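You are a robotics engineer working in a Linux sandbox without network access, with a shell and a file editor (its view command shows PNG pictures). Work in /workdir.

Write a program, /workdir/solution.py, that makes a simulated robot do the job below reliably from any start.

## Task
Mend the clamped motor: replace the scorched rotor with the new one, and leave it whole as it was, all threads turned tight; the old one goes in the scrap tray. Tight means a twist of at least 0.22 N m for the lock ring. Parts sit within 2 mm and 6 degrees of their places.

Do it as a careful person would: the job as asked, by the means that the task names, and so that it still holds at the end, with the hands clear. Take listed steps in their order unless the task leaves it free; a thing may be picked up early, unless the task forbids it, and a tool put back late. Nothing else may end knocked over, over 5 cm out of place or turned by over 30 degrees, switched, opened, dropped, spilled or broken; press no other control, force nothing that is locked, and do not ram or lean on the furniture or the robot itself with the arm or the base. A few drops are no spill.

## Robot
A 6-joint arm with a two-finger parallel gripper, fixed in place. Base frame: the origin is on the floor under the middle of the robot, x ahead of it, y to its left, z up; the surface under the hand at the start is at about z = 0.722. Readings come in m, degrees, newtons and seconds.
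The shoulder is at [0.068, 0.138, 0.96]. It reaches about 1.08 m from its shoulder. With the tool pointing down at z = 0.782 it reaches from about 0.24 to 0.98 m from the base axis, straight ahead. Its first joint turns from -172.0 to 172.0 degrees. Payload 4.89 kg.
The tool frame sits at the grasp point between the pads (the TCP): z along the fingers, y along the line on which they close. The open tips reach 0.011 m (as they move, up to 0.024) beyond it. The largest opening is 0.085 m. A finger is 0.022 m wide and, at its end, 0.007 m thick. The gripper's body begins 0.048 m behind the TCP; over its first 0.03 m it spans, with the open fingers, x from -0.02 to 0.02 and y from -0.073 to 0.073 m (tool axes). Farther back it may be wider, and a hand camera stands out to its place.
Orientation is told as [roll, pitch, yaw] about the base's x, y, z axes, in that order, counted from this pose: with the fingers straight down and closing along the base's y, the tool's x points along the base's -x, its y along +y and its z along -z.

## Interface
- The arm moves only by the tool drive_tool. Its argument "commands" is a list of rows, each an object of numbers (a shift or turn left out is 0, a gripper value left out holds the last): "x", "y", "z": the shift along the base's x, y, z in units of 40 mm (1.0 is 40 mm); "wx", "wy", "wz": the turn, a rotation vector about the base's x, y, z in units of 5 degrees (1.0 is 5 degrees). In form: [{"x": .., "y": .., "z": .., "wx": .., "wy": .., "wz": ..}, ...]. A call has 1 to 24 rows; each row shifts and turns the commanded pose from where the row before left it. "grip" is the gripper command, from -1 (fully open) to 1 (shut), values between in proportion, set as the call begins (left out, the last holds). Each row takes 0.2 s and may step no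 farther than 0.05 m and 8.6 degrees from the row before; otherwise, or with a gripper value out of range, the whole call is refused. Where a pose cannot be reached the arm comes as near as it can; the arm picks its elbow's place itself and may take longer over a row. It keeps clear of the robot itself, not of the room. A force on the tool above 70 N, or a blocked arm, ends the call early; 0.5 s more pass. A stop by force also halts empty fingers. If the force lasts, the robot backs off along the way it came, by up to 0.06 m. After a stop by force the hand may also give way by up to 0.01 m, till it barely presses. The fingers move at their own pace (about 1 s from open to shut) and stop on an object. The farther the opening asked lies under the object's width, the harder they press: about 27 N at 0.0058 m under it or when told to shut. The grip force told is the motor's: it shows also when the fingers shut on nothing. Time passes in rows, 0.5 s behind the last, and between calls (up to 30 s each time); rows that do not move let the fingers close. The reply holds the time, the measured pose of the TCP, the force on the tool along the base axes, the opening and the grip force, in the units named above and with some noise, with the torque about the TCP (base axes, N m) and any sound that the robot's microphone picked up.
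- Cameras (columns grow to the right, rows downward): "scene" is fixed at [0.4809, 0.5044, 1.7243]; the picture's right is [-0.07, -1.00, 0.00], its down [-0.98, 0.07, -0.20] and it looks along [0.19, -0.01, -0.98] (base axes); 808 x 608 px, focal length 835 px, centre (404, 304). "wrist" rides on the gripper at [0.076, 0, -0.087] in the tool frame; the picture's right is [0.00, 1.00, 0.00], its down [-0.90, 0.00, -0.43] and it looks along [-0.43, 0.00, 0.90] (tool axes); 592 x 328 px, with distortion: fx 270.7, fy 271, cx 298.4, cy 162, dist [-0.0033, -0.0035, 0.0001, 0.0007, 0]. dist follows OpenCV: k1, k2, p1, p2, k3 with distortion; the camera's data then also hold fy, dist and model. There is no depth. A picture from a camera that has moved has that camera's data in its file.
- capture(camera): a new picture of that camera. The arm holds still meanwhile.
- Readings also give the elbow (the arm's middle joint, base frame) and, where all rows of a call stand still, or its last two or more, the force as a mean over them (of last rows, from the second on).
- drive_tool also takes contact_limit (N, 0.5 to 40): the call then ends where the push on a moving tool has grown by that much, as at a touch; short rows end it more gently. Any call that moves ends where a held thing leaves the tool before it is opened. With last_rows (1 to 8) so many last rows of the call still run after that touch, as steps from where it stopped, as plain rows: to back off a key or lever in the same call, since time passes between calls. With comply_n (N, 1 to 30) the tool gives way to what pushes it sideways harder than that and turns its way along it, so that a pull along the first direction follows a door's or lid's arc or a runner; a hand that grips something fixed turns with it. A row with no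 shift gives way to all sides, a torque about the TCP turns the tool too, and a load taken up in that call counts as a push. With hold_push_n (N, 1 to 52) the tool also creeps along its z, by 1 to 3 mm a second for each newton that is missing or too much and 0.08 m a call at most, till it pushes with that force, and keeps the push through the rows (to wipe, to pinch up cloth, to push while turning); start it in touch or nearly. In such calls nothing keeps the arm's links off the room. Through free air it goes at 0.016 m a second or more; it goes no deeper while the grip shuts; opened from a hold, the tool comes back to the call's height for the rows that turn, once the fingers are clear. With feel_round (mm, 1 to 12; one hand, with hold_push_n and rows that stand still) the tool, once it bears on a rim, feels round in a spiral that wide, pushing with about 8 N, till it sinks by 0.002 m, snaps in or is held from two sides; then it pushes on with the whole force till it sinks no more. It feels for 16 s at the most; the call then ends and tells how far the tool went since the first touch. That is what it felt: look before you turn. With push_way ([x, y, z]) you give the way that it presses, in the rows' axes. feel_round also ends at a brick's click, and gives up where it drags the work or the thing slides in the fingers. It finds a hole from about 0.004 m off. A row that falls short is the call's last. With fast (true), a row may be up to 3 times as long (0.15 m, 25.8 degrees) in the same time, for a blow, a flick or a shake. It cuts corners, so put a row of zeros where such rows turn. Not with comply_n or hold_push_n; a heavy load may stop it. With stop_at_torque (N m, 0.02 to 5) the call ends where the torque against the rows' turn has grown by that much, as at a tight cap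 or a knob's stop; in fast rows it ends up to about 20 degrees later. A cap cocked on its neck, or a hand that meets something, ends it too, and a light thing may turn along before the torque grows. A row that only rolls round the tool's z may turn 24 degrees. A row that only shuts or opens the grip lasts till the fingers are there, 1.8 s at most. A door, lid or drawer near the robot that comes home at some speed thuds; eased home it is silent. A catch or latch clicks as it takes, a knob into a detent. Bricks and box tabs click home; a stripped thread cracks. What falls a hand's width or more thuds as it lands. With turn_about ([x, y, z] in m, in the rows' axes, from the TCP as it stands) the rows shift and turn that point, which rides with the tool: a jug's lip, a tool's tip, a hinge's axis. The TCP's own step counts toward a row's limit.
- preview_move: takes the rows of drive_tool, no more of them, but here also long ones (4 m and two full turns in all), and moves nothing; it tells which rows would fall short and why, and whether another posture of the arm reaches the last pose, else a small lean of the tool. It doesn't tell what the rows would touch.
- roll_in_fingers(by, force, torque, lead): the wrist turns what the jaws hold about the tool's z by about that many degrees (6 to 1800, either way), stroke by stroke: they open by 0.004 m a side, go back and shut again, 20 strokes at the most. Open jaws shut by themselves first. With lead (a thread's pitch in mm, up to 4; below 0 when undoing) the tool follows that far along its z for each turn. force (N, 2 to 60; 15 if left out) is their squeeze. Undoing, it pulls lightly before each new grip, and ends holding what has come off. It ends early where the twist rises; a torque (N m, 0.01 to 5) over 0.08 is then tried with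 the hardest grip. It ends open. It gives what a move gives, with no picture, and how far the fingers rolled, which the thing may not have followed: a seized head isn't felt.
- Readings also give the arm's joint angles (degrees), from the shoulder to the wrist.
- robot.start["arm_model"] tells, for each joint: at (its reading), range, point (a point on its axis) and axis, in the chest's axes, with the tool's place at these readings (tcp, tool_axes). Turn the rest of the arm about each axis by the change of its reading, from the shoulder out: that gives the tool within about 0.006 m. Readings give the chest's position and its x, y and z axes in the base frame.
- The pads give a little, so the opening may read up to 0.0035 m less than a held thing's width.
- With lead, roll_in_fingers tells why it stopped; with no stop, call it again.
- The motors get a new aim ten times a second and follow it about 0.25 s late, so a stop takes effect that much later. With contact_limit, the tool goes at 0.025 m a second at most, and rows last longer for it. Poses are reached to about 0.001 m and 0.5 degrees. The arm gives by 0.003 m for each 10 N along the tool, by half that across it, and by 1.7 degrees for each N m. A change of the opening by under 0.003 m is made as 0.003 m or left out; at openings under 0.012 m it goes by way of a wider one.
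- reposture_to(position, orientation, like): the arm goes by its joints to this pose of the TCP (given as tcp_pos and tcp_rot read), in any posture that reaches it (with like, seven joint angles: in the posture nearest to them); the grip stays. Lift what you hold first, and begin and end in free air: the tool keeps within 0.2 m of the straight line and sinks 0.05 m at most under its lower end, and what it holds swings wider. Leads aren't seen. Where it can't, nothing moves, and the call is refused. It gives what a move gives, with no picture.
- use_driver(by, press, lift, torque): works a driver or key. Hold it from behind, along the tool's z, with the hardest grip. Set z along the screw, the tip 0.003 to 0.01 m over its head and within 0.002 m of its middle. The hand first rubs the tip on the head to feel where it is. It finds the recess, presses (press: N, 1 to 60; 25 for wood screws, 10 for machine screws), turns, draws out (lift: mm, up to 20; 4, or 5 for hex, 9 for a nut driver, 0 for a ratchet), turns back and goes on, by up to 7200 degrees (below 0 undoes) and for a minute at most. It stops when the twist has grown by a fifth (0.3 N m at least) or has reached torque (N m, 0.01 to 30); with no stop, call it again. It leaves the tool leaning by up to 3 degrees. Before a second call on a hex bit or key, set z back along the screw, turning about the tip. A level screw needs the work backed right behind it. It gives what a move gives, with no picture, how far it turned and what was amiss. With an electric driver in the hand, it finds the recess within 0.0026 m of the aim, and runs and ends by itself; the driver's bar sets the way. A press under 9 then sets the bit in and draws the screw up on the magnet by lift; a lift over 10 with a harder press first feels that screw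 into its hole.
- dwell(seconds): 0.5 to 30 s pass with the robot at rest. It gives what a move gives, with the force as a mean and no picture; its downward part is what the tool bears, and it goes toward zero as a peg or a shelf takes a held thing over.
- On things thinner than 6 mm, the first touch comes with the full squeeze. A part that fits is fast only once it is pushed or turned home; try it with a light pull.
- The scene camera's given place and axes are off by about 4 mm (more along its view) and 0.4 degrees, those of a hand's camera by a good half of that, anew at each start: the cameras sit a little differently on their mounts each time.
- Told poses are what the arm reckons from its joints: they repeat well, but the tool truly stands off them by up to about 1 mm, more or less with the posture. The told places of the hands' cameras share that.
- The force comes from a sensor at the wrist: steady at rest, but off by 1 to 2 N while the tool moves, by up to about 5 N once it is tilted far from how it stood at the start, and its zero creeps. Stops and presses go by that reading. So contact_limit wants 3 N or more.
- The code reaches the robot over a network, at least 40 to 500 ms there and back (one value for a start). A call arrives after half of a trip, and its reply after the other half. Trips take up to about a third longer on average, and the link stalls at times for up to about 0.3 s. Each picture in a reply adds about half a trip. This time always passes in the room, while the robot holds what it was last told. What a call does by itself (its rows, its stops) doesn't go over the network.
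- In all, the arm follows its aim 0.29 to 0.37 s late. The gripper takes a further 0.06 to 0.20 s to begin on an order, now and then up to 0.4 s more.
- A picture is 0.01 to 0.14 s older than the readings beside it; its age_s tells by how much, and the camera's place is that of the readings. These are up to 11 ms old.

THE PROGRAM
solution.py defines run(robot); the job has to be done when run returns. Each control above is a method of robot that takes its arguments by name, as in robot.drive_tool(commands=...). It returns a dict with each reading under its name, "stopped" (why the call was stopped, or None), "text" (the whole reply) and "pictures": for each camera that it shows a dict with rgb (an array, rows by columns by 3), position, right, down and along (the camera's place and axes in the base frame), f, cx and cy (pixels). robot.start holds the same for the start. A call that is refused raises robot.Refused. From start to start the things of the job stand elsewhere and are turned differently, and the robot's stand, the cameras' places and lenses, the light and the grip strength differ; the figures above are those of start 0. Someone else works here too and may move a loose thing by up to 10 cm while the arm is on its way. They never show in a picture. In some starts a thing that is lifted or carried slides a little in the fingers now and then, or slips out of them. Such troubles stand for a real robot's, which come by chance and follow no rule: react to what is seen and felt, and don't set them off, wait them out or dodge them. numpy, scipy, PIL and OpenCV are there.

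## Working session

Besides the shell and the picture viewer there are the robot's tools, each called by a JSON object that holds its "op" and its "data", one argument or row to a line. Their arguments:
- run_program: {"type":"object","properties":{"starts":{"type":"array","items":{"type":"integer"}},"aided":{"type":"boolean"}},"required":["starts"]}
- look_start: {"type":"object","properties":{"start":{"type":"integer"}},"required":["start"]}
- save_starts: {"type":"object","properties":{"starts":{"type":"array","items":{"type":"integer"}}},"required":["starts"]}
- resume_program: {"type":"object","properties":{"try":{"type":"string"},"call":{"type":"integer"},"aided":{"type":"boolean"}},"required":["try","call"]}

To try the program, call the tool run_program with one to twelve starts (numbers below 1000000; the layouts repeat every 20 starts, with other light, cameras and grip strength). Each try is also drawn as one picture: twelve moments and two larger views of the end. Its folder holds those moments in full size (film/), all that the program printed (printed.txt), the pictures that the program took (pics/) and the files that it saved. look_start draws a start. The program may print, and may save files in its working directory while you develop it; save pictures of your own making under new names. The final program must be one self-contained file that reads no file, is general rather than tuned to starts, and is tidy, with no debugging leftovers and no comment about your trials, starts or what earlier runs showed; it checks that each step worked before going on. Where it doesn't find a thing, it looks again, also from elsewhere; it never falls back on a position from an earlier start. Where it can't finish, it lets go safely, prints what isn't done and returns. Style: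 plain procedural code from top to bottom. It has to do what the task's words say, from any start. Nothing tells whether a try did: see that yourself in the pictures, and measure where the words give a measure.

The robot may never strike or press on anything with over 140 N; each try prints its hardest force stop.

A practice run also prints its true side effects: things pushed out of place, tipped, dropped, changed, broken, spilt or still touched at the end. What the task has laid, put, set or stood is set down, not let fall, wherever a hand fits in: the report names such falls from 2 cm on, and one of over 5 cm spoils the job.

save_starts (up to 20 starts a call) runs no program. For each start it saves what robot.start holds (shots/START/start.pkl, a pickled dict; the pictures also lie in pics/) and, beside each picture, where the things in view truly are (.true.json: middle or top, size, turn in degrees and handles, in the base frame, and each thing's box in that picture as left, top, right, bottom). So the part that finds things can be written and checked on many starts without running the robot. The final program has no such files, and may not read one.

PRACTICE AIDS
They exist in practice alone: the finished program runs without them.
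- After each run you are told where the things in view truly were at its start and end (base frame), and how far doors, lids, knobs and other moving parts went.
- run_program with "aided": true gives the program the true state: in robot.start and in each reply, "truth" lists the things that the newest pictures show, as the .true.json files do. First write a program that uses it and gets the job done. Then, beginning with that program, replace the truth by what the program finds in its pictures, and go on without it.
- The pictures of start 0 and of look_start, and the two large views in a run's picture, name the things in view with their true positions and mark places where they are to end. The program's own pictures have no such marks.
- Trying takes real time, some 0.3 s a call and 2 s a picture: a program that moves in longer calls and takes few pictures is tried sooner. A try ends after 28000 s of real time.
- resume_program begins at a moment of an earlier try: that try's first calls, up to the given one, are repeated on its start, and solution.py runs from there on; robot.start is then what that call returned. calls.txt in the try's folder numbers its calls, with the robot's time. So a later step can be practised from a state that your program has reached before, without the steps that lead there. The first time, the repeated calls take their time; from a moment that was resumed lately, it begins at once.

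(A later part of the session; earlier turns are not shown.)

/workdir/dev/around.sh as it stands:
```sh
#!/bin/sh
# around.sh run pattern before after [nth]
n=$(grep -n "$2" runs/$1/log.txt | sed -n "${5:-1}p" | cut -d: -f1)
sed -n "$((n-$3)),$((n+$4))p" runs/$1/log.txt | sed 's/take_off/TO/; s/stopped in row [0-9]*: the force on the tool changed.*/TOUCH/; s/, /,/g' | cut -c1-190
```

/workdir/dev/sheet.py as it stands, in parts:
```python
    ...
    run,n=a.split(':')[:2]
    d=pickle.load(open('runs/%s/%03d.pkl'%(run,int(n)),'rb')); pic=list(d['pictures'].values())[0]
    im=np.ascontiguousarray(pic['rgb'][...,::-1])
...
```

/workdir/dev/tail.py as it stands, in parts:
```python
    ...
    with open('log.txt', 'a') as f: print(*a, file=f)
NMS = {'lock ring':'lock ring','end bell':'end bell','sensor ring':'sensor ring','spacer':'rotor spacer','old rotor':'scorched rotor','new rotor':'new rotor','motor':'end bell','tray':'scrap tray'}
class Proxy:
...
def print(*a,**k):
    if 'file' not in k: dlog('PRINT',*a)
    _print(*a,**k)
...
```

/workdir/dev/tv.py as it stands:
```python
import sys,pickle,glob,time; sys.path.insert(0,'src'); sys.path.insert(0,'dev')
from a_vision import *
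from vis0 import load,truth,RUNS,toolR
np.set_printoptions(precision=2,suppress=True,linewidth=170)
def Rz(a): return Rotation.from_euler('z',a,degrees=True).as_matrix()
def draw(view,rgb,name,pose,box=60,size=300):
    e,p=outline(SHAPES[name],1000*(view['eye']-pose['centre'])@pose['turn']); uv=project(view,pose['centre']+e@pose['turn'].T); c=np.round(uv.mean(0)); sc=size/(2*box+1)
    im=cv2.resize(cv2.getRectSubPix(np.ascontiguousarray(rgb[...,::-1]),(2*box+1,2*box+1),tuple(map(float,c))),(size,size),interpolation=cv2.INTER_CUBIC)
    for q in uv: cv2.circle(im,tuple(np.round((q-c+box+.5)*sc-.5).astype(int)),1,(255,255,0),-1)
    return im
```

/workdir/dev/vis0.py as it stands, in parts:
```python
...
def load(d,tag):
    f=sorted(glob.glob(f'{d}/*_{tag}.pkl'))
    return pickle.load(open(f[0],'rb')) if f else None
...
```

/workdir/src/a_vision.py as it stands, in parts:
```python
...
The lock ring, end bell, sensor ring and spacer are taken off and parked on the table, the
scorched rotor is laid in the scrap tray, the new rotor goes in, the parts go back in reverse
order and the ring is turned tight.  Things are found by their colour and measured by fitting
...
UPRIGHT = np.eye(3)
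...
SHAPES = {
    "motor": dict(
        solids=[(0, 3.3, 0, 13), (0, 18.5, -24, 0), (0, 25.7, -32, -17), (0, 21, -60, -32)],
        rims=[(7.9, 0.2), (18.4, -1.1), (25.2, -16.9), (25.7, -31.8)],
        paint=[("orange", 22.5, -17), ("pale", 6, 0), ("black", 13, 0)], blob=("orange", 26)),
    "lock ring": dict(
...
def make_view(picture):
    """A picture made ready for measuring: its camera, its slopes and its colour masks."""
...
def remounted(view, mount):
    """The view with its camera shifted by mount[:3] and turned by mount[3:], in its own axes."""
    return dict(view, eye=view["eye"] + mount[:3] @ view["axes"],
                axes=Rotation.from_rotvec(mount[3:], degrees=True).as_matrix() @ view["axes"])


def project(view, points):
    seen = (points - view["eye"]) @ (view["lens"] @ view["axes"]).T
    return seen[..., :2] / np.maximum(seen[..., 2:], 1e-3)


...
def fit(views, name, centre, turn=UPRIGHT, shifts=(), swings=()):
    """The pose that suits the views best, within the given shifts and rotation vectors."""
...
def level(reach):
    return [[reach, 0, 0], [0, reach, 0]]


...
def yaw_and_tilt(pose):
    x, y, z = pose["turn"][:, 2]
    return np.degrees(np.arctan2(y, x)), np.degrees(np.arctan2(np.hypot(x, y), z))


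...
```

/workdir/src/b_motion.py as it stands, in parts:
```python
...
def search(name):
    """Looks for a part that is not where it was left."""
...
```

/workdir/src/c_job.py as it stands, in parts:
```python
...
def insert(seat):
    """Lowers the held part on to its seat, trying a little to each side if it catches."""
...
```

```bash
cd /workdir && dev/around.sh 020_start5 "put_on/fetch/pick/set_gap" 8 42; echo ...;  dev/around.sh 020_start5 "PRINT Trouble" 4 40
```

```text
  PIC 27 wrist put_on/locate/confirm/look
    FIT confirm rotor top edge 1.04 col 0.95 [0.8157,0.215,0.7975] tilt 0.0 err [0.7,0.0,0.0] ttilt 0
107 put_on/locate/search/set_gap t=274 [0.8026,0.221,0.855] [-0.3,-0.1,0.3] F [0.0,0.8,0.2] gap 0.0851  
109 put_on/locate/search/inspect/travel/move t=275 [0.8032,0.2209,0.9133] [-0.3,-0.1,0.3] F [0.1,-0.2,-0.2] gap 0.0851  
  PIC 28 wrist put_on/locate/search/inspect/look
112 put_on/locate/search/inspect/travel/move t=278 [0.8033,0.2205,0.9138] [-0.2,-0.1,90.2] F [-0.1,0.0,-0.3] gap 0.0851  
  PIC 29 wrist put_on/locate/search/inspect/look
    RES inspect new rotor [0.8163,0.2155,0.7874] yaw/tilt [-147.0,14.0] edge 1.10 col 0.98 true [([0.815,0.215,0.778],0)]
114 put_on/fetch/pick/set_gap t=280 [0.8033,0.2205,0.9138] [-0.2,-0.1,90.2] F [-0.1,0.2,-0.5] gap 0.0297  
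115 put_on/fetch/pick/travel/move t=282 [0.8161,0.2158,0.8446] [-0.2,-0.1,90.2] F [0.1,-0.3,0.9] gap 0.0297  
116 put_on/fetch/pick/feel_to/move t=285 [0.8162,0.2159,0.8092] [-0.2,-0.1,90.2] F [-0.2,0.4,1.1] gap 0.0297  
117 put_on/fetch/pick/set_gap t=286 [0.8163,0.2159,0.8094] [-0.3,-0.1,90.2] F [0.3,0.4,1.5] gap 0.0201  
  PIC 30 wrist put_on/fetch/pick/take_hold/held_offset/look
    FIT held_offset new rotor edge 1.01 col 0.86 [0.817,0.2155,0.7941] tilt 8.8 err [1.0,3.4,-4.2] ttilt 2
    RES held_offset () [-0.0,-8.6684]
119 put_on/fetch/pick/lift/feel_to/move t=292 [0.8158,0.2162,0.9127] [-0.2,-0.1,90.1] F [0.3,0.5,-0.9] gap 0.0201  
120 put_on/insert/travel/move t=296 [0.7355,0.3496,0.9263] [-0.3,-0.2,0.2] F [-0.3,0.1,-0.9] gap 0.0201  
  PIC 31 wrist put_on/insert/check_hold/held_offset/look
    FIT held_offset new rotor edge 0.98 col 0.71 [0.7351,0.3508,0.9073] tilt 3.2 err [2.2,0.7,-8.2] ttilt 2
    RES held_offset () [-0.0,-2.9808]
122 put_on/insert/move t=297 [0.733,0.3504,0.9107] [-0.3,-5.6,0.3] F [-0.1,0.2,-1.1] gap 0.0201  
123 put_on/insert/feel_to/move t=300 [0.7328,0.3498,0.8644] [-0.4,-5.4,0.3] F [-1.5,-0.1,-0.1] gap 0.0201 TOUCH
124 put_on/insert/move t=302 [0.7327,0.3499,0.9114] [0.2,-6.0,-0.3] F [-0.4,0.6,-2.3] gap 0.0201  
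  PIC 32 wrist put_on/insert/check_hold/held_offset/look
    FIT held_offset new rotor edge 0.85 col 0.83 [0.7345,0.35,0.8962] tilt 7.5 err [2.1,0.0,-4.1] ttilt 6
    RES held_offset () [-0.0007,-7.2233]
126 put_on/insert/move t=303 [0.7336,0.3508,0.9111] [0.2,-6.0,-0.2] F [-0.4,0.9,-2.3] gap 0.0201  
127 put_on/insert/feel_to/move t=307 [0.7335,0.3503,0.8659] [0.2,-6.0,-0.2] F [0.6,0.2,1.1] gap 0.0201 TOUCH
128 put_on/insert/move t=309 [0.7338,0.3504,0.9102] [-0.2,-5.6,0.4] F [0.1,0.7,-1.4] gap 0.0201  
  PIC 33 wrist put_on/insert/check_hold/held_offset/look
    FIT held_offset new rotor edge 0.93 col 0.83 [0.7355,0.3504,0.895] tilt 6.2 err [2.6,-0.6,-3.4] ttilt 5
    RES held_offset () [-0.0007,-6.2393]
130 put_on/insert/move t=310 [0.7334,0.3501,0.9103] [-0.1,-8.1,0.3] F [-0.5,0.0,-0.9] gap 0.0201  
131 put_on/insert/feel_to/move t=313 [0.7342,0.3503,0.8658] [-0.1,-8.2,0.3] F [0.0,0.2,0.6] gap 0.0201 TOUCH
132 put_on/insert/move t=315 [0.7339,0.3503,0.9102] [-0.1,-8.1,-0.2] F [0.0,0.2,-1.5] gap 0.0201  
  PIC 34 wrist put_on/insert/check_hold/held_offset/look
    FIT held_offset new rotor edge 0.96 col 0.84 [0.7365,0.3509,0.8931] tilt 7.3 err [2.0,-0.2,-6.2] ttilt 7
    RES held_offset () [-0.0007,-7.3515]
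134 put_on/insert/move t=316 [0.7312,0.3504,0.9108] [-0.1,-8.1,-0.2] F [-0.1,0.5,-1.4] gap 0.0201  
135 put_on/insert/feel_to/move t=320 [0.7313,0.3497,0.8651] [-0.1,-8.1,-0.2] F [0.2,0.2,-1.6] gap 0.0201 TOUCH
136 put_on/insert/move t=322 [0.7309,0.3502,0.9096] [-0.1,-8.1,-0.2] F [-0.2,0.2,-1.3] gap 0.0201  
  PIC 35 wrist put_on/insert/check_hold/held_offset/look
    FIT held_offset new rotor edge 0.95 col 0.83 [0.7335,0.3503,0.8931] tilt 7.2 err [3.0,-0.8,-5.3] ttilt 5
    RES held_offset () [-0.0008,-7.257]
138 put_on/insert/move t=323 [0.7325,0.3516,0.9102] [-0.1,-8.1,-0.2] F [0.5,0.4,-1.6] gap 0.0201  
139 put_on/insert/feel_to/move t=326 [0.733,0.3519,0.8663] [-0.1,-8.2,-0.2] F [0.9,-0.2,0.2] gap 0.0201 TOUCH
140 put_on/insert/move t=328 [0.7322,0.3511,0.9101] [0.3,-7.7,0.3] F [0.0,0.4,-1.2] gap 0.0201  
  PIC 36 wrist put_on/insert/check_hold/held_offset/look
    FIT held_offset new rotor edge 0.99 col 0.78 [0.7347,0.3515,0.8934] tilt 7.5 err [3.3,-0.4,-5.9] ttilt 5
    RES held_offset () [-0.0007,-7.9563]
142 put_on/insert/move t=329 [0.7322,0.3487,0.9103] [0.3,-7.7,0.3] F [-0.4,0.0,-1.5] gap 0.0201  
...
    RES held_offset () [-0.0013,-1.8579]
174 put_on/insert/move t=380 [0.7242,0.3504,0.9098] [0.1,-21.0,0.2] F [0.5,0.4,-2.2] gap 0.0201  
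175 put_on/insert/feel_to/move t=384 [0.7243,0.3498,0.8637] [0.0,-21.0,0.2] F [-0.5,0.6,0.7] gap 0.0201 TOUCH
176 put_on/insert/move t=386 [0.7241,0.3502,0.9092] [0.0,-20.9,0.2] F [-0.6,0.5,-0.7] gap 0.0201  
PRINT Trouble trying to put in the new rotor: the new rotor does not go in.
177 let_go/insert/travel/move t=388 [0.797,0.2208,0.9244] [0.1,-21.4,-0.2] F [0.3,0.6,-1.7] gap 0.0201  
  PIC 45 wrist let_go/insert/check_hold/held_offset/look
    FIT held_offset new rotor edge 1.15 col 0.74 [0.8046,0.2209,0.9095] tilt 12.8 err [3.9,-0.0,-4.6] ttilt 12
    RES held_offset () [-0.0021,-12.701]
179 let_go/insert/move t=389 [0.7982,0.221,0.9102] [0.1,-17.1,-0.2] F [0.5,0.2,-1.0] gap 0.0201  
180 let_go/insert/feel_to/move t=394 [0.7987,0.2201,0.8242] [0.1,-17.2,-0.2] F [0.0,0.4,-0.1] gap 0.0201 TOUCH
181 let_go/release/set_gap t=396 [0.7987,0.2201,0.8242] [0.1,-17.2,-0.2] F [-0.3,0.5,-0.3] gap 0.0343  
182 let_go/release/rise/move t=397 [0.7984,0.2208,0.8594] [0.1,-17.2,-0.2] F [0.0,0.2,-0.4] gap 0.0343  
183 let_go/rise/move t=398 [0.7982,0.2208,0.8868] [0.1,-17.2,-0.2] F [0.1,0.5,-0.2] gap 0.0343  
185 put_on/locate/confirm/set_gap t=400 [0.7982,0.2209,0.8868] [0.1,-17.2,-0.2] F [0.1,0.4,0.0] gap 0.0304  
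186 put_on/locate/confirm/travel/move t=401 [0.8042,0.2201,0.8543] [-0.1,0.0,0.2] F [0.5,0.6,0.4] gap 0.0304  
  PIC 46 wrist put_on/locate/confirm/look
    FIT confirm rotor top edge 1.10 col 0.00 [0.7921,0.2176,0.7975] tilt 0.0 
188 put_on/locate/search/set_gap t=403 [0.8037,0.2205,0.8542] [-0.1,-0.1,0.2] F [0.4,0.7,0.3] gap 0.0851  
190 put_on/locate/search/inspect/travel/move t=404 [0.8035,0.2207,0.9134] [-0.1,-0.1,0.2] F [0.3,-0.2,1.2] gap 0.0851  
  PIC 47 wrist put_on/locate/search/inspect/look
    RES inspect ('new rotor',) None
192 put_on/locate/search/travel/move t=406 [0.7152,0.2208,0.9622] [-0.1,-0.3,0.2] F [-0.2,0.6,-0.2] gap 0.0851  
  PIC 48 wrist put_on/locate/search/look
195 put_on/locate/search/inspect/travel/move t=408 [0.7313,0.1963,0.8419] [-0.1,0.0,0.2] F [0.2,0.0,-0.6] gap 0.0851  
  PIC 49 wrist put_on/locate/search/inspect/look
198 put_on/locate/search/inspect/travel/move t=413 [0.7315,0.1963,0.8421] [0.0,-0.3,90.2] F [-0.6,0.0,0.6] gap 0.0851  
  PIC 50 wrist put_on/locate/search/inspect/look
    RES inspect new rotor [0.7303,0.1977,0.7338] yaw/tilt [-176.0,86.0] edge 1.23 col 0.82 true [([0.749,0.199,0.732],90)]
  PRE would fall short: row 12,13 (row 12: joint 6 at its end (1 is at the shoulder); short by 0.002 m and 6.0 degr
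  PRE would fall short: row 6,7 (row 6: joint 6 at its end (1 is at the shoulder); short by 0.002 m and 5.0 degrees
  PRE would fall short: row 12,13,14,15,16,17,18,19,20 (row 12: joint 6 at its end (1 is at the shoulder); s
204 put_on/fetch/rearrange/pick/set_gap t=420 [0.7315,0.1963,0.8423] [0.0,-0.3,90.2] F [-0.1,0.3,0.8] gap 0.03  
205 put_on/fetch/rearrange/pick/travel/move t=424 [0.76,0.2004,0.7861] [0.0,0.2,4.6] F [-0.3,0.4,0.6] gap 0.03  
206 put_on/fetch/rearrange/pick/feel_to/move t=427 [0.7599,0.2005,0.7511] [0.0,0.1,4.6] F [0.5,0.2,0.9] gap 0.03  
207 put_on/fetch/rearrange/pick/set_gap t=428 [0.7599,0.2005,0.7511] [0.0,0.1,4.6] F [0.7,-0.1,0.8] gap 0.0201  
  PIC 51 wrist put_on/fetch/rearrange/pick/take_hold/held_offset/look
    FIT held_offset new rotor edge 1.23 col 0.68 [0.7301,0.1982,0.7338] tilt 86.6 err [0.5,-0.2,0.7] ttilt 90
    RES held_offset () [0.0002,-0.6513]
209 put_on/fetch/rearrange/pick/lift/rise/move t=430 [0.7599,0.2003,0.7714] [0.0,0.1,4.6] F [0.4,0.3,-1.2] gap 0.0201  
211 put_on/fetch/rearrange/set_down/travel/move t=435 [0.5215,0.4921,0.781] [0.0,-4.3,90.3] F [-0.1,0.3,-0.9] gap 0.0195  
212 put_on/fetch/rearrange/set_down/feel_to/move t=438 [0.5222,0.4917,0.7528] [0.1,-4.2,90.3] F [-0.2,-0.3,0.9] gap 0.0195 TOUCH
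213 put_on/fetch/rearrange/set_down/release/set_gap t=440 [0.5223,0.4917,0.7528] [0.1,-4.2,90.3] F [0.2,0.0,0.8] gap 0.034  
214 put_on/fetch/rearrange/set_down/release/rise/move t=441 [0.5218,0.4914,0.7885] [0.0,-4.2,90.3] F [0.4,0.0,-0.8] gap 0.034  
215 put_on/fetch/locate/search/set_gap t=443 [0.522,0.4913,0.7886] [-0.1,-4.0,90.3] F [0.1,-0.6,-0.7] gap 0.0848  
```

```bash
cd /workdir && dev/around.sh 020_start32 "PRINT.*slipped" 8 48
```

```text
165 scrap/fetch/pick/feel_to/move t=399 [0.4727,0.3922,0.7484] [0.2,45.1,90.1] F [-0.3,-1.2,-0.5] gap 0.0304  
166 scrap/fetch/pick/set_gap t=401 [0.4727,0.3923,0.7487] [0.2,45.1,90.0] F [-0.1,-1.2,-0.1] gap 0.0192  
  PIC 47 wrist scrap/fetch/pick/take_hold/held_offset/look
    FIT held_offset old rotor edge 1.44 col 0.70 [0.4726,0.3994,0.7318] tilt 87.4 err [-0.5,-0.1,-1.1] ttilt 90
    RES held_offset () [-0.0002,-2.6581]
168 scrap/fetch/pick/lift/rise/move t=403 [0.4726,0.3922,0.7683] [0.2,45.0,90.0] F [-0.1,-0.7,-3.1] gap 0.0192  
170 scrap/travel/move t=406 [0.5348,0.4463,0.9386] [0.2,45.0,122.7] F [0.0,-1.5,-0.8] gap 0.0 stopped in row 10: the held thing left the tool; the commanded pose is ['heard: thud']
171 scrap/travel/move/check_still_held/set_gap t=408 [0.5348,0.4463,0.9385] [0.1,45.0,122.7] F [0.4,-0.9,-0.5] gap 0.0  
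PRINT Trouble trying to lay the old rotor in the tray: the old rotor slipped.
172 let_go/set_gap t=409 [0.5348,0.4463,0.9385] [0.1,45.0,122.7] F [0.3,-0.5,-0.6] gap 0.0139  
173 let_go/rise/move t=410 [0.5348,0.4463,0.9385] [0.1,45.0,122.7] F [0.5,-1.0,-0.5] gap 0.0139  
174 scrap/locate/search/set_gap t=412 [0.5348,0.4463,0.9385] [0.1,45.0,122.7] F [0.3,-0.8,-0.8] gap 0.0849  
175 scrap/locate/search/travel/move t=417 [0.5142,0.4468,0.962] [0.3,0.0,0.2] F [0.3,1.0,-0.6] gap 0.0849  
  PIC 48 wrist scrap/locate/search/look
178 scrap/locate/search/inspect/travel/move t=421 [0.5306,0.3925,0.8413] [0.3,0.0,0.3] F [-0.4,0.0,0.6] gap 0.0849  
  PIC 49 wrist scrap/locate/search/inspect/look
181 scrap/locate/search/inspect/travel/move t=426 [0.5297,0.3927,0.8413] [0.2,0.1,90.0] F [0.3,0.0,0.2] gap 0.0849  
  PIC 50 wrist scrap/locate/search/inspect/look
    RES inspect old rotor [0.5282,0.4029,0.7319] yaw/tilt [104.0,90.0] edge 1.50 col 0.76 true [([0.532,0.384,0.732],90)]
184 scrap/fetch/rearrange/pick/set_gap t=433 [0.5297,0.3927,0.8415] [0.1,0.1,90.0] F [0.2,0.2,0.3] gap 0.0304  
185 scrap/fetch/rearrange/pick/travel/move t=439 [0.5349,0.3753,0.8869] [-0.2,-0.1,-61.8] F [0.1,0.8,-0.4] gap 0.0304  
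186 scrap/fetch/rearrange/pick/travel/move t=441 [0.5347,0.3733,0.7862] [0.2,-0.1,-75.6] F [0.3,0.7,0.1] gap 0.0304  
187 scrap/fetch/rearrange/pick/feel_to/move t=444 [0.5353,0.3736,0.7605] [0.3,-0.1,-75.5] F [0.3,0.2,0.0] gap 0.0304 TOUCH
PRINT Trouble trying to lay the old rotor in the tray: the fingers met something on the way to the old rotor.
188 let_go/set_gap t=446 [0.5353,0.3737,0.7606] [0.3,0.0,-75.5] F [0.6,0.5,-0.5] gap 0.0443  
189 let_go/rise/move t=448 [0.5345,0.3734,0.8879] [-0.1,-0.1,-75.5] F [0.1,0.5,-0.8] gap 0.0443  
190 scrap/locate/search/set_gap t=450 [0.5345,0.3734,0.8876] [-0.1,-0.1,-75.5] F [-0.2,0.4,-0.6] gap 0.0849  
191 scrap/locate/search/travel/move t=453 [0.5088,0.4033,0.962] [-0.4,-0.2,-0.1] F [0.0,0.7,-0.1] gap 0.0849  
  PIC 51 wrist scrap/locate/search/look
194 scrap/locate/search/inspect/travel/move t=457 [0.5298,0.3928,0.8415] [-0.4,-0.1,-0.2] F [-0.1,0.5,-0.5] gap 0.0849  
  PIC 52 wrist scrap/locate/search/inspect/look
197 scrap/locate/search/inspect/travel/move t=462 [0.5302,0.3932,0.8417] [-0.3,0.1,89.7] F [0.1,0.4,-0.6] gap 0.0849  
  PIC 53 wrist scrap/locate/search/inspect/look
    RES inspect old rotor [0.5276,0.4029,0.7321] yaw/tilt [105.0,90.0] edge 1.49 col 0.72 true [([0.532,0.384,0.732],90)]
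200 scrap/fetch/rearrange/pick/set_gap t=470 [0.5299,0.3931,0.8417] [-0.4,0.1,89.7] F [0.2,0.4,-0.2] gap 0.0301  
201 scrap/fetch/rearrange/pick/travel/move t=475 [0.5345,0.3753,0.8872] [-0.4,0.2,-61.5] F [0.0,0.4,0.0] gap 0.0301  
202 scrap/fetch/rearrange/pick/travel/move t=477 [0.5348,0.3741,0.7856] [-0.4,0.1,-74.8] F [0.4,0.0,-0.3] gap 0.0301  
203 scrap/fetch/rearrange/pick/feel_to/move t=480 [0.5348,0.3744,0.761] [-0.3,0.1,-74.8] F [0.3,0.6,0.9] gap 0.0301 TOUCH
PRINT Trouble trying to lay the old rotor in the tray: the fingers met something on the way to the old rotor.
204 let_go/set_gap t=482 [0.5348,0.3744,0.761] [-0.4,0.1,-74.8] F [0.7,0.4,-0.4] gap 0.044  
205 let_go/rise/move t=485 [0.5345,0.374,0.8861] [0.0,0.2,-74.8] F [-0.5,0.9,-0.4] gap 0.044  
206 scrap/locate/search/set_gap t=487 [0.5346,0.374,0.8863] [0.2,0.3,-74.8] F [-0.5,0.6,-0.1] gap 0.0853  
207 scrap/locate/search/travel/move t=490 [0.5067,0.4026,0.9627] [0.1,-0.3,-0.2] F [0.5,0.8,0.2] gap 0.0853  
  PIC 54 wrist scrap/locate/search/look
210 scrap/locate/search/inspect/travel/move t=493 [0.5307,0.4016,0.8418] [0.0,0.0,-0.3] F [0.3,0.3,0.3] gap 0.0853  
  PIC 55 wrist scrap/locate/search/inspect/look
213 scrap/locate/search/inspect/travel/move t=499 [0.531,0.4018,0.8422] [0.2,0.0,89.5] F [0.0,0.4,0.0] gap 0.0853  
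  PIC 56 wrist scrap/locate/search/inspect/look
    RES inspect old rotor [0.5282,0.4028,0.7318] yaw/tilt [104.0,92.0] edge 1.50 col 0.74 true [([0.532,0.384,0.732],90)]
216 scrap/fetch/rearrange/pick/set_gap t=506 [0.531,0.4018,0.8424] [0.1,0.0,89.5] F [-0.3,0.6,-0.3] gap 0.0304  
217 scrap/fetch/rearrange/pick/travel/move t=512 [0.5349,0.3757,0.8866] [0.2,0.0,-62.3] F [-0.2,1.1,-0.6] gap 0.0304  
218 scrap/fetch/rearrange/pick/travel/move t=514 [0.5353,0.3727,0.7865] [0.1,0.0,-76.0] F [-0.5,0.5,-0.2] gap 0.0304  
219 scrap/fetch/rearrange/pick/feel_to/move t=517 [0.5358,0.373,0.7606] [0.3,0.0,-76.0] F [0.2,0.5,0.2] gap 0.0304 TOUCH
PRINT Trouble trying to lay the old rotor in the tray: the fingers met something on the way to the old rotor.
220 let_go/set_gap t=519 [0.5358,0.373,0.7602] [0.2,0.0,-76.0] F [0.3,0.1,-0.4] gap 0.0443  
221 let_go/rise/move t=522 [0.5352,0.3729,0.8864] [-0.1,-0.1,-76.0] F [-0.3,0.6,-0.7] gap 0.0443  
222 scrap/locate/search/set_gap t=524 [0.5353,0.373,0.8864] [-0.1,-0.1,-76.0] F [-0.2,0.9,-0.8] gap 0.0849  
```

```bash
cd /workdir && grep -h -B1 "left the tool" runs/020_start*/log.txt | cut -c1-200 | sed 's/, /,/g'; for s in 0 2 3 4 5 6 7 8 9 22 28 32; do echo "$s $(grep -h 'RES find rotor top' runs/020_start$s/log.txt | head -1 | cut -c1-90) $(grep -h 'FIT confirm rotor top' runs/020_start$s/log.txt | sed -n 1,3p | awk '{printf "%s/%s ",$6,$8}')"; done; dev/around.sh 020_start3 "PRINT.*bell slipped" 3 24
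```

```text
    RES held_offset () [0.0004,-2.5855]
96 scrap/fetch/pick/lift/feel_to/move t=252 [0.6261,0.3995,0.8589] [0.0,-44.8,0.0] F [0.8,0.0,-2.3] gap 0.0049 stopped in row 9: the held thing left the tool; the commanded pose is  
--
47 take_off/fetch/pick/lift/feel_to/move t=175 [0.684,0.3498,0.8821] [0.0,0.1,-0.2] F [-0.1,0.4,-0.6] gap 0.0371  
49 take_off/set_down/travel/move t=177 [0.5718,0.4004,0.8127] [-0.1,0.1,-0.2] F [0.4,-0.2,1.0] gap 0.0 stopped in row 7: the held thing left the tool; the commanded pose is  
--
174 scrap/fetch/pick/lift/rise/move t=409 [0.4861,0.369,0.7684] [-0.4,44.9,88.7] F [0.3,-1.5,-1.9] gap 0.0195  
176 scrap/travel/move t=411 [0.5163,0.3866,0.9383] [0.0,44.8,101.7] F [-1.2,-1.1,-0.2] gap 0.0 stopped in row 7: the held thing left the tool; the commanded pose is  ['heard: thud']
--
480 scrap/fetch/pick/lift/rise/move t=972 [0.4849,0.367,0.7686] [0.0,44.9,90.6] F [-0.3,-0.9,-1.1] gap 0.0191  
482 scrap/travel/move t=972 [0.4849,0.3673,0.7771] [0.0,44.9,90.6] F [-0.8,-0.6,-1.7] gap 0.0 stopped in row 1: the held thing left the tool; the commanded pose is  
--
168 scrap/fetch/pick/lift/rise/move t=403 [0.4726,0.3922,0.7683] [0.2,45.0,90.0] F [-0.1,-0.7,-3.1] gap 0.0192  
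170 scrap/travel/move t=406 [0.5348,0.4463,0.9386] [0.2,45.0,122.7] F [0.0,-1.5,-0.8] gap 0.0 stopped in row 10: the held thing left the tool; the commanded pose is ['heard: thud']
--
490 scrap/fetch/pick/lift/rise/move t=889 [0.4216,0.3902,0.7687] [-0.1,45.2,89.0] F [-1.3,-0.7,-1.1] gap 0.0192  
492 scrap/travel/move t=891 [0.4213,0.3902,0.9084] [-0.3,44.9,89.0] F [-0.7,-0.9,0.6] gap 0.0 stopped in row 5: the held thing left the tool; the commanded pose is  
0     RES find rotor top [0.7649, 0.3131, 0.7975] yaw/tilt [0.0, 0.0] edge 1.36 col 0.98 tru 1.49/0.97 
2     RES find rotor top [0.712, 0.1182, 0.7975] yaw/tilt [0.0, 0.0] edge 1.09 col 0.96 true 1.44/0.98 1.24/0.95 1.18/0.95 
3     RES find rotor top [0.7588, 0.2198, 0.7975] yaw/tilt [0.0, 0.0] edge 1.46 col 0.96 tru 1.54/0.96 
4     RES find rotor top [0.7527, 0.21, 0.7975] yaw/tilt [0.0, 0.0] edge 1.33 col 0.91 true  1.59/0.99 1.45/0.96 1.43/0.98 
5     RES find rotor top [0.8042, 0.2205, 0.7975] yaw/tilt [0.0, 0.0] edge 1.59 col 0.97 tru 1.36/1.00 1.04/0.95 1.10/0.00 
6     RES find rotor top [0.7637, 0.2218, 0.7975] yaw/tilt [0.0, 0.0] edge 1.65 col 0.96 tru 1.49/0.97 1.31/0.95 1.31/1.00 
7     RES find rotor top [0.7161, 0.2675, 0.7975] yaw/tilt [0.0, 0.0] edge 1.46 col 0.96 tru 1.79/0.95 
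8     RES find rotor top [0.7229, 0.2589, 0.7975] yaw/tilt [0.0, 0.0] edge 1.56 col 0.98 tru 1.64/0.95 
9     RES find rotor top [0.8095, 0.1653, 0.7975] yaw/tilt [0.0, 0.0] edge 1.38 col 0.92 tru 1.57/0.97 1.52/0.92 1.49/0.96 
22     RES find rotor top [0.7081, 0.1283, 0.7975] yaw/tilt [0.0, 0.0] edge 1.41 col 1.00 tru 1.78/1.00 1.42/0.95 1.66/0.97 
28     RES find rotor top [0.7088, 0.2691, 0.7975] yaw/tilt [0.0, 0.0] edge 1.39 col 0.99 tru 1.61/0.97 
32     RES find rotor top [0.7677, 0.264, 0.7975] yaw/tilt [0.0, 0.0] edge 1.61 col 0.86 true 1.46/1.00 
47 TO/fetch/pick/lift/feel_to/move t=175 [0.684,0.3498,0.8821] [0.0,0.1,-0.2] F [-0.1,0.4,-0.6] gap 0.0371  
49 TO/set_down/travel/move t=177 [0.5718,0.4004,0.8127] [-0.1,0.1,-0.2] F [0.4,-0.2,1.0] gap 0.0 stopped in row 7: the held thing left the tool; the commanded pose is  
50 TO/set_down/travel/move/check_still_held/set_gap t=178 [0.5722,0.4002,0.8122] [0.0,0.1,-0.2] F [0.4,0.4,0.7] gap 0.0  
PRINT Trouble trying to take off the end bell: the end bell slipped.
51 let_go/set_gap t=179 [0.5722,0.4003,0.8122] [0.0,0.1,-0.2] F [0.3,0.4,0.9] gap 0.014  
52 let_go/rise/move t=181 [0.572,0.4001,0.8877] [0.0,0.0,-0.2] F [0.2,-0.4,0.6] gap 0.014  
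53 TO/locate/search/set_gap t=183 [0.572,0.4001,0.8875] [0.0,0.1,-0.2] F [0.2,-0.4,0.7] gap 0.0846  
54 TO/locate/search/travel/move t=184 [0.5526,0.4006,0.9623] [0.0,0.0,-0.2] F [0.3,-0.4,1.0] gap 0.0846  
  PIC 16 wrist TO/locate/search/look
57 TO/locate/search/inspect/travel/move t=189 [0.5462,0.4819,0.8441] [-0.1,0.1,-0.2] F [-0.3,0.5,0.8] gap 0.0846  
  PIC 17 wrist TO/locate/search/inspect/look
60 TO/locate/search/inspect/travel/move t=194 [0.5461,0.4819,0.8442] [0.2,0.0,89.8] F [0.9,0.8,0.1] gap 0.0846  
  PIC 18 wrist TO/locate/search/inspect/look
    RES inspect end bell [0.5462,0.4816,0.7345] yaw/tilt [7.0,1.0] edge 2.23 col 0.80 true [([0.546,0.482,0.734],0)]
63 TO/locate/confirm/set_gap t=205 [0.546,0.4819,0.8445] [0.1,0.0,89.7] F [0.8,0.8,0.3] gap 0.0507  
64 TO/locate/confirm/travel/move t=210 [0.5458,0.4816,0.7867] [0.0,0.1,0.2] F [-0.2,0.5,0.4] gap 0.0507  
  PIC 19 wrist TO/locate/confirm/look
    FIT confirm end bell edge 2.26 col 0.77 [0.5462,0.4816,0.734] tilt 0.0 err [0.2,-0.4,0.0] ttilt 0
66 TO/locate/confirm/set_gap t=211 [0.5457,0.4815,0.7868] [0.0,0.0,0.2] F [-0.2,0.3,0.7] gap 0.046  
67 TO/locate/confirm/travel/move t=214 [0.6854,0.3504,0.8598] [0.1,0.1,0.2] F [-0.1,0.5,0.6] gap 0.046  
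  PIC 20 wrist TO/locate/confirm/look
    FIT confirm sensor ring edge 1.50 col 0.68 [0.684,0.3494,0.8045] tilt 0.0 err [-1.0,-0.6,0.5] ttilt 0
69 TO/fetch/pick/feel_to/move t=217 [0.685,0.35,0.8255] [0.0,0.0,0.2] F [-0.1,0.3,0.7] gap 0.046  
70 TO/fetch/pick/set_gap t=218 [0.685,0.35,0.8256] [0.0,0.0,0.2] F [0.1,-0.4,1.0] gap 0.0316  
  PIC 21 wrist TO/fetch/pick/take_hold/held_offset/look
    FIT held_offset sensor ring edge 1.37 col 0.75 [0.6843,0.3511,0.8045] tilt 0.9 err [-0.7,0.1,-0.5] ttilt 0
    RES held_offset () [0.0001,-0.9221]
72 TO/fetch/pick/lift/feel_to/move t=223 [0.6842,0.35,0.8821] [0.0,0.1,0.2] F [0.1,1.0,0.8] gap 0.0316  
```

```bash
cd /workdir && cat > dev/stats.py <<'E'
import re,sys,glob,collections,numpy as np
np.set_printoptions(precision=2,suppress=True,linewidth=170)
S=collections.defaultdict(list); H=collections.defaultdict(list)
for f in sorted(sum([glob.glob('runs/%s_start*/log.txt'%p) for p in sys.argv[1:]],[])):
    last=None; stack=''
    for l in open(f):
        if l.startswith('  PIC'): stack=l.split()[3]
        m=re.match(r'\s+FIT (\w+) (.+?) edge ([\d.]+) col ([\d.]+) (\[.*?\]) tilt ([\d.]+) err (\[.*?\]) ttilt (\S+)',l)
        if m:
            who,name,e,c,p,t,err,tt=m.groups(); p=eval(p); err=eval(err)
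            if who=='confirm' and np.hypot(*err[:2])<3: S[(name,'high' if p[2]>.79 else 'table', 'stand' if abs(p[2]-.7975)<1e-4 else '')].append([float(e),float(c),*err[:2]])
            cur=(name,float(e),float(c),tt)
        m=re.match(r'\s+RES held_offset \(\) (\[.*\])',l)
        if m:
            v=np.array(eval(m.group(1)))*[1e3,1]
            if 'take_hold' in stack: last=v; first=True
            elif last is not None and first: H[cur[0]].append([*(v-last),*last,cur[1],cur[2]]); first=False
for k,v in sorted(S.items()):
    v=np.array(v); print(k,len(v),'edge min %.2f med %.2f col min %.2f med %.2f'%(v[:,0].min(),np.median(v[:,0]),v[:,1].min(),np.median(v[:,1])),'err mean',v[:,2:].mean(0),'sd',v[:,2:].std(0))
for k,v in H.items():
    v=np.array(v); print(k,len(v),'\n dshift',v[:,0],'\n dswing',v[:,1].round(1),'\n shift0',v[:,2],'swing0',v[:,3].round(1))
E
python3 dev/stats.py 019 020; grep -h "FIT confirm lock ring" runs/020_start{2,4,5,6,9,22}/log.txt | grep 0.7992 | cut -c20-110; grep -h MOUNT runs/020*/log.txt | python3 -c "
import sys,numpy as np
for l in sys.stdin:
    a,b=eval(l[6:].replace('] [','],[')); print(np.round(np.array(a)*[1e3,1e3,1e3,1,1,1],2), np.round(1e3*(np.array(b[:2])-np.round(np.array(b[:2])*200)/200),2))"
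```

```text
('end bell', 'high', '') 20 edge min 1.78 med 2.04 col min 0.72 med 0.78 err mean [ 0.11 -0.32] sd [0.42 0.49]
('end bell', 'table', '') 21 edge min 2.04 med 2.32 col min 0.70 med 0.70 err mean [ 0.1  -0.39] sd [0.43 0.27]
('lock ring', 'high', '') 20 edge min 1.18 med 1.34 col min 0.73 med 0.75 err mean [ 0.45 -0.28] sd [0.47 0.37]
('lock ring', 'table', '') 20 edge min 1.42 med 1.60 col min 0.95 med 0.98 err mean [ 0.6  -0.21] sd [0.57 0.52]
('rotor top', 'high', '') 20 edge min 1.24 med 1.52 col min 0.95 med 0.98 err mean [-0.38 -0.17] sd [0.48 0.42]
('rotor top', 'high', 'stand') 8 edge min 1.04 med 1.36 col min 0.92 med 0.95 err mean [ 0.06 -0.19] sd [0.69 0.3 ]
('sensor ring', 'high', '') 20 edge min 1.30 med 1.53 col min 0.56 med 0.66 err mean [-0.2  -0.14] sd [0.44 0.84]
('sensor ring', 'table', '') 20 edge min 1.53 med 1.74 col min 0.89 med 0.93 err mean [ 0.02 -0.22] sd [0.48 0.4 ]
('spacer', 'high', '') 20 edge min 1.31 med 1.58 col min 0.90 med 0.96 err mean [-0.56 -0.15] sd [0.42 0.44]
('spacer', 'table', '') 21 edge min 1.51 med 1.67 col min 0.99 med 1.00 err mean [-0.35 -0.01] sd [0.37 0.4 ]
new rotor 8 
 dshift [0.  0.  0.  0.  0.  0.4 0.  0. ] 
 dswing [1.3 1.8 1.3 3.9 5.7 8.3 2.6 2.1] 
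 shift0 [-0.  -0.  -0.   0.  -0.  -0.5 -0.   0. ] swing0 [-1.9 -2.5 -2.  -3.7 -8.7 -1.2 -1.8 -1.5]
spacer 8 
 dshift [ 0.1  0.6  0.1 -0.2  0.2 -0.1  0.7  0.4] 
 dswing [-2.2  5.9  9.9  5.3 12.6  9.3 14.4 12.1] 
 shift0 [ 0.  -0.1 -0.3 -0.2 -0.4 -0.4 -0.1 -0.1] swing0 [-3.7 -3.8 -4.1 -3.6 -5.3 -5.  -4.4 -3.7]
sensor ring 7 
 dshift [ 0.  -0.4  0.3  0.1  0.6 -0.1  0. ] 
 dswing [-1.4 -0.4 -0.  -0.3 -0.3  0.   0.1] 
 shift0 [ 0.3  0.3  0.2 -0.1 -0.1  0.2  0.1] swing0 [-0.7 -1.1 -0.4 -1.1 -1.1 -1.7 -0.4]
end bell 8 
 dshift [-0.7  0.  -0.5  8.4 -0.4 -0.4 -0.2  0.1] 
 dswing [-2.8 -0.8 -2.8  6.1 -2.  -3.5 -2.2 -2.4] 
 shift0 [ 0.5  0.1  0.3 -0.4  0.2  0.3  0.2  0. ] swing0 [-0.4 -1.1 -0.2 -0.6 -0.2 -0.5 -0.5 -1. ]
lock ring 7 
 dshift [-0.1  0.7  0.2  0.7 -0.2  0.1 -0.2] 
 dswing [-0.   1.4  0.3  1.   1.   0.8  0.3] 
 shift0 [ 0.3 -0.1  0.2 -0.1 -0.1 -0.3  0.2] swing0 [ 0.9 -0.9 -0.  -1.  -0.2 -1.   0.5]
k ring edge 1.27 col 0.75 [0.635, 0.2497, 0.7992] tilt 0.0 err [0.0, -0.3, 0.2] ttilt 0
k ring edge 1.25 col 0.74 [0.6352, 0.2498, 0.7992] tilt 0.0 err [0.2, -0.2, 0.2] ttilt 0
k ring edge 1.42 col 0.74 [0.6853, 0.3494, 0.7992] tilt 0.0 err [0.3, -0.6, 0.2] ttilt 0
k ring edge 1.40 col 0.74 [0.6854, 0.3495, 0.7992] tilt 0.0 err [0.4, -0.5, 0.2] ttilt 0
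k ring edge 1.23 col 0.75 [0.736, 0.3501, 0.7992] tilt 0.0 err [1.0, 0.1, 0.2] ttilt 0
k ring edge 1.18 col 0.75 [0.736, 0.3502, 0.7992] tilt 0.0 err [1.0, 0.2, 0.2] ttilt 0
k ring edge 1.31 col 0.75 [0.6852, 0.3497, 0.7992] tilt 0.0 err [0.2, -0.3, 0.2] ttilt 0
k ring edge 1.34 col 0.75 [0.6853, 0.3498, 0.7992] tilt 0.0 err [0.3, -0.2, 0.2] ttilt 0
k ring edge 1.35 col 0.75 [0.7363, 0.3, 0.7992] tilt 0.0 err [1.3, 0.0, 0.2] ttilt 0
k ring edge 1.33 col 0.75 [0.7364, 0.3002, 0.7992] tilt 0.0 err [1.4, 0.2, 0.2] ttilt 0
k ring edge 1.46 col 0.75 [0.6354, 0.2493, 0.7992] tilt 0.0 err [0.4, -0.7, 0.2] ttilt 0
k ring edge 1.48 col 0.73 [0.6352, 0.2491, 0.7992] tilt 0.0 err [0.2, -0.9, 0.2] ttilt 0
[ 0.37 -1.59  0.54 -0.05 -0.03 -0.01] [-0.84  0.05]
[-1.4  -3.93  1.77  0.42  0.14 -0.14] [-0.64 -0.23]
[ 1.31 -0.44 -0.09  0.27 -0.18 -0.07] [-0.32 -0.61]
[ 3.28  2.03 -1.74  0.01  0.05 -0.24] [-0.07 -0.27]
[-0.28 -1.58 -0.83  0.46 -0.09 -0.07] [-0.64  0.06]
[-0.76 -1.58 -1.84  0.17  0.08  0.3 ] [-0.07 -0.46]
[-3.06 -0.12  2.95 -0.06 -0.18  0.17] [-0.   -0.24]
[ 2.69 -0.63 -1.32  0.24 -0.05  0.03] [0.17 0.21]
[-1.27 -0.35  0.35  0.12 -0.09 -0.32] [-0.08 -0.1 ]
[ 0.22 -0.83  1.91  0.17 -0.04 -0.15] [ 0.71 -1.07]
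[ 0.82  1.83 -1.97  0.16 -0.11 -0.08] [ 0.09 -0.7 ]
[-0.36 -0.96 -4.45  0.05 -0.07  0.32] [0.56 0.15]
```

```bash
cd /workdir && cat > dev/crops.py <<'E'
# crops around truth: python3 dev/crops.py out.png cols box run:n:name ...
import sys,pickle; sys.path.insert(0,'dev')
from tv import *
NMS = {'lock':'lock ring','bell':'end bell','sensor':'sensor ring','spacer':'rotor spacer','old':'scorched rotor','new':'new rotor','tray':'scrap tray'}
ims=[]; box=int(sys.argv[3]); size=1200//int(sys.argv[2])
for a in sys.argv[4:]:
    run,n,name=a.split(':')[:3]
    d=pickle.load(open('runs/%s/%03d.pkl'%(run,int(n)),'rb')); pic=list(d['pictures'].values())[0]
    v=make_view(pic)
    if d['mount'] is not None and 'wrist' in d['pictures']: v=remounted(v,d['mount'])
    T=[t for t in d['truth'] if t['name']==NMS[name] and 'centre' in t]
    c=project(v,np.array(T[0]['centre'])) if T else np.array([296,164.])
    im=cv2.resize(cv2.getRectSubPix(np.ascontiguousarray(pic['rgb'][...,::-1]),(2*box+1,2*box+1),tuple(map(float,c.round()))),(size,size),interpolation=cv2.INTER_CUBIC)
    cv2.putText(im,a[4:]+' t%s'%(T[0].get('tilt') if T else '?'),(4,14),0,.45,(255,0,0),1); ims.append(im)
c=int(sys.argv[2])
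while len(ims)%c: ims.append(0*ims[0])
cv2.imwrite(sys.argv[1],np.vstack([np.hstack(ims[i:i+c]) for i in range(0,len(ims),c)]))
E
python3 dev/crops.py /tmp/o.png 4 50 020_start0:18:sensor 020_start2:18:sensor 020_start5:18:sensor 020_start7:18:sensor 020_start5:27:new 020_start2:29:new 020_start5:28:new 020_start5:29:new
```

```text
(no output)
```

View /tmp/o.png

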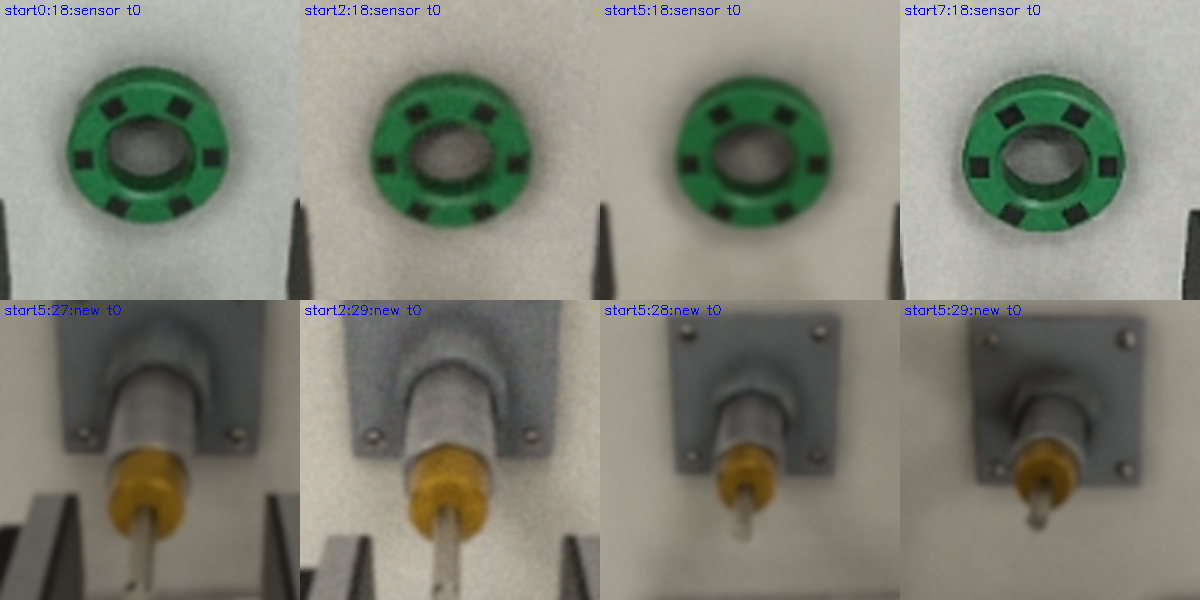

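```bash
cd /workdir && cat > dev/lg.py <<'E'
import sys,pickle,glob,re; sys.path.insert(0,'dev')
from tv import *
NMS = {'lock ring':'lock ring','end bell':'end bell','sensor ring':'sensor ring','spacer':'rotor spacer','old rotor':'scorched rotor','new rotor':'new rotor','motor':'end bell','tray':'scrap tray'}
def pic(run,n):
    d=pickle.load(open('runs/%s/%03d.pkl'%(run,int(n)),'rb')); p=list(d['pictures'].values())[0]
    v=make_view(p)
    if d['mount'] is not None and 'wrist' in d['pictures']: v=remounted(v,d['mount'])
    d['rgb']=p['rgb']; d['view']=v; return d
def fits(pattern,*prefixes):
    for f in sorted(sum([glob.glob('runs/%s_start*/log.txt'%p) for p in prefixes],[])):
        n=None
        for l in open(f):
            if l.startswith('  PIC'): n=int(l.split()[1]); st=l.split()[3]
            if re.search(pattern,l): yield f.split('/')[1],n,st,l
def tru(d,name):
    T=[t for t in d['truth'] if t['name']==NMS[name] and 'centre' in t]
    return T[0] if T else None
E
cat > /tmp/t1.py <<'E'
import sys; sys.path.insert(0,'dev')
from lg import *
SHAPES['B']=dict(solids=[(0,2.5,6,32.5),(0,7.9,-6,6)],rims=[(7.8,6),(7.9,-5.8),(2.5,32.2),(2.5,6.8)],paint=[('brass',5.5,6),('brass',7.9,0)])
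SHAPES['C']=dict(solids=[(0,2.5,6,32.5),(0,7.9,-6,6)],rims=[(7.8,6),(7.9,-5.8),(2.5,32.2)],paint=[('brass',5.5,6),('brass',7.9,0)])
R={}
for run,n,st,l in fits('FIT confirm rotor top.*err','019','020'):
    d=pic(run,n); p=np.array(eval(re.search(r'(\[.*?\])',l).group(1))); e=np.array(eval(re.search(r'err (\[.*?\])',l).group(1)))/1e3
    c=p-e*[1,1,0]; key='stand' if p[2]<.8 else 'motor'
    for m in ('rotor top','B','C'):
        f=fit([d['view']],m,c,shifts=level(.012)); R.setdefault((key,m),[]).append([f['edge'],f['colour'],*(1e3*(f['centre']-c))[:2]])
for k,v in sorted(R.items()): v=np.array(v); print(k,len(v),'min',v.min(0)[:2],'mean',v.mean(0),'sd',v.std(0)[2:])
V=[pic('020_start5',n)['view'] for n in (28,29)]
for m in ('rotor top','B','C','new rotor'):
    f=fit(V,m,np.array([.815,.215,.7975]),UPRIGHT,.01*np.eye(3),20*np.eye(3)[:2]); print(m,f['centre']*1e3,yaw_and_tilt(f),f['edge'],f['colour'])
E
python3 /tmp/t1.py; dev/around.sh 020_start5 "fetch/locate/search/set_gap" 0 34
```

```text
('motor', 'B') 20 min [1.09 0.61] mean [ 1.43  0.68 -0.23 -0.17] sd [0.54 0.42]
('motor', 'C') 20 min [1.16 0.61] mean [ 1.43  0.66 -0.61 -0.22] sd [0.5  0.48]
('motor', 'rotor top') 20 min [1.24 0.95] mean [ 1.54  0.98 -0.38 -0.17] sd [0.47 0.42]
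('stand', 'B') 8 min [1.06 0.72] mean [ 1.32  0.75 -0.32 -0.21] sd [0.48 0.29]
('stand', 'C') 8 min [1.07 0.72] mean [ 1.36  0.75 -0.41 -0.16] sd [0.82 0.34]
('stand', 'rotor top') 8 min [1.04 0.92] mean [ 1.32  0.95  0.06 -0.19] sd [0.7  0.31]
rotor top [815.37 214.94 797.48] (np.float64(101.59579366095248), np.float64(2.213208050855249)) 1.1052728135893535 0.9519624412059784
B [814.81 215.56 798.38] (np.float64(23.28012040730353), np.float64(0.6666264292163812)) 1.1243070299126474 0.7416092753410339
C [814.9  215.96 797.65] (np.float64(42.66835167137546), np.float64(0.32223021499808024)) 1.1288548974130217 0.7575297951698303
new rotor [814.8  215.42 799.93] (np.float64(-126.95736422338858), np.float64(0.5242052361842061)) 1.1022482867487398 0.835188239812851
215 put_on/fetch/locate/search/set_gap t=443 [0.522,0.4913,0.7886] [-0.1,-4.0,90.3] F [0.1,-0.6,-0.7] gap 0.0848  
216 put_on/fetch/locate/search/travel/move t=447 [0.5025,0.4629,0.9624] [-0.2,0.3,-0.2] F [0.5,-0.4,0.0] gap 0.0848  
  PIC 52 wrist put_on/fetch/locate/search/look
219 put_on/fetch/locate/search/inspect/travel/move t=449 [0.5216,0.4639,0.8417] [-0.2,0.2,-0.1] F [0.7,0.3,0.4] gap 0.0848  
  PIC 53 wrist put_on/fetch/locate/search/inspect/look
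222 put_on/fetch/locate/search/inspect/travel/move t=454 [0.5216,0.464,0.8421] [0.1,0.1,89.7] F [0.0,0.2,0.7] gap 0.0848  
  PIC 54 wrist put_on/fetch/locate/search/inspect/look
    RES inspect new rotor [0.5222,0.4633,0.7322] yaw/tilt [-90.0,87.0] edge 1.11 col 0.80 true [([0.521,0.482,0.732],90)]
225 put_on/fetch/pick/set_gap t=460 [0.5215,0.464,0.8424] [0.0,0.0,89.7] F [0.1,0.4,0.5] gap 0.03  
226 put_on/fetch/pick/travel/move t=466 [0.5215,0.449,0.8872] [-0.8,47.4,-52.3] F [-0.5,-1.1,1.4] gap 0.03  
227 put_on/fetch/pick/travel/move t=469 [0.5217,0.4444,0.7799] [-0.5,60.2,-90.6] F [-0.3,0.1,1.6] gap 0.03  
228 put_on/fetch/pick/feel_to/move t=472 [0.5216,0.4444,0.7451] [-0.5,60.1,-90.6] F [-0.7,-0.2,1.3] gap 0.03  
229 put_on/fetch/pick/set_gap t=473 [0.5216,0.4444,0.7451] [-0.6,60.1,-90.7] F [-0.5,-0.2,1.0] gap 0.0155  
  PIC 55 wrist put_on/fetch/pick/take_hold/held_offset/look
    FIT held_offset new rotor edge 1.05 col 0.73 [0.5217,0.4623,0.7318] tilt 88.9 err [0.8,-0.2,-0.6] ttilt 90
    RES held_offset () [-0.0005,-1.1674]
231 put_on/fetch/pick/lift/rise/move t=474 [0.5214,0.4446,0.7653] [-0.6,60.0,-90.7] F [0.2,0.1,-0.9] gap 0.0155  
232 put_on/insert/travel/move t=480 [0.7212,0.3495,0.9375] [-0.2,-29.9,-0.2] F [0.1,1.5,-1.4] gap 0.0155  
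233 put_on/insert/travel/move t=481 [0.7213,0.3497,0.9223] [-0.2,-29.9,-0.2] F [0.7,1.2,-1.0] gap 0.0155  
  PIC 56 wrist put_on/insert/check_hold/held_offset/look
    FIT held_offset new rotor edge 1.30 col 0.64 [0.7346,0.35,0.9036] tilt 7.2 err [-2.9,1.0,0.3] ttilt 1
    RES held_offset () [-0.0001,7.1314]
235 put_on/insert/move t=482 [0.7185,0.3498,0.9061] [-0.1,-38.0,-0.2] F [0.0,1.8,-1.5] gap 0.0155  
236 put_on/insert/feel_to/move t=485 [0.719,0.35,0.8711] [-0.1,-38.1,-0.2] F [0.4,1.8,0.4] gap 0.0155 TOUCH
237 put_on/insert/move t=487 [0.719,0.3496,0.9055] [0.3,-38.3,-0.5] F [0.6,1.4,-1.2] gap 0.0155  
  PIC 57 wrist put_on/insert/check_hold/held_offset/look
    FIT held_offset new rotor edge 1.50 col 0.51 [0.7349,0.35,0.8893] tilt 9.7 err [1.2,0.1,0.1] ttilt 7
    RES held_offset () [-0.0004,-9.7098]
239 put_on/insert/move t=488 [0.7213,0.3502,0.9071] [0.3,-29.8,-0.3] F [-0.6,0.9,-1.6] gap 0.0155  
240 put_on/insert/feel_to/move t=494 [0.7216,0.35,0.8266] [0.2,-29.9,-0.2] F [0.4,1.3,-0.1] gap 0.0155 TOUCH
241 put_on/release/set_gap t=495 [0.7216,0.3499,0.8266] [0.2,-29.8,-0.2] F [0.3,1.0,-0.6] gap 0.03  
242 put_on/release/rise/move t=496 [0.7216,0.35,0.8615] [0.2,-29.8,-0.2] F [0.3,1.6,0.0] gap 0.03  
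243 put_on/locate/confirm/travel/move t=499 [0.7347,0.3504,0.8607] [-0.2,0.0,-0.1] F [0.5,1.0,0.6] gap 0.03  
  PIC 58 wrist put_on/locate/confirm/look
    FIT confirm rotor top edge 1.26 col 1.00 [0.7354,0.3505,0.8035] tilt 0.0 err [0.4,0.5,0.0] ttilt 0
```

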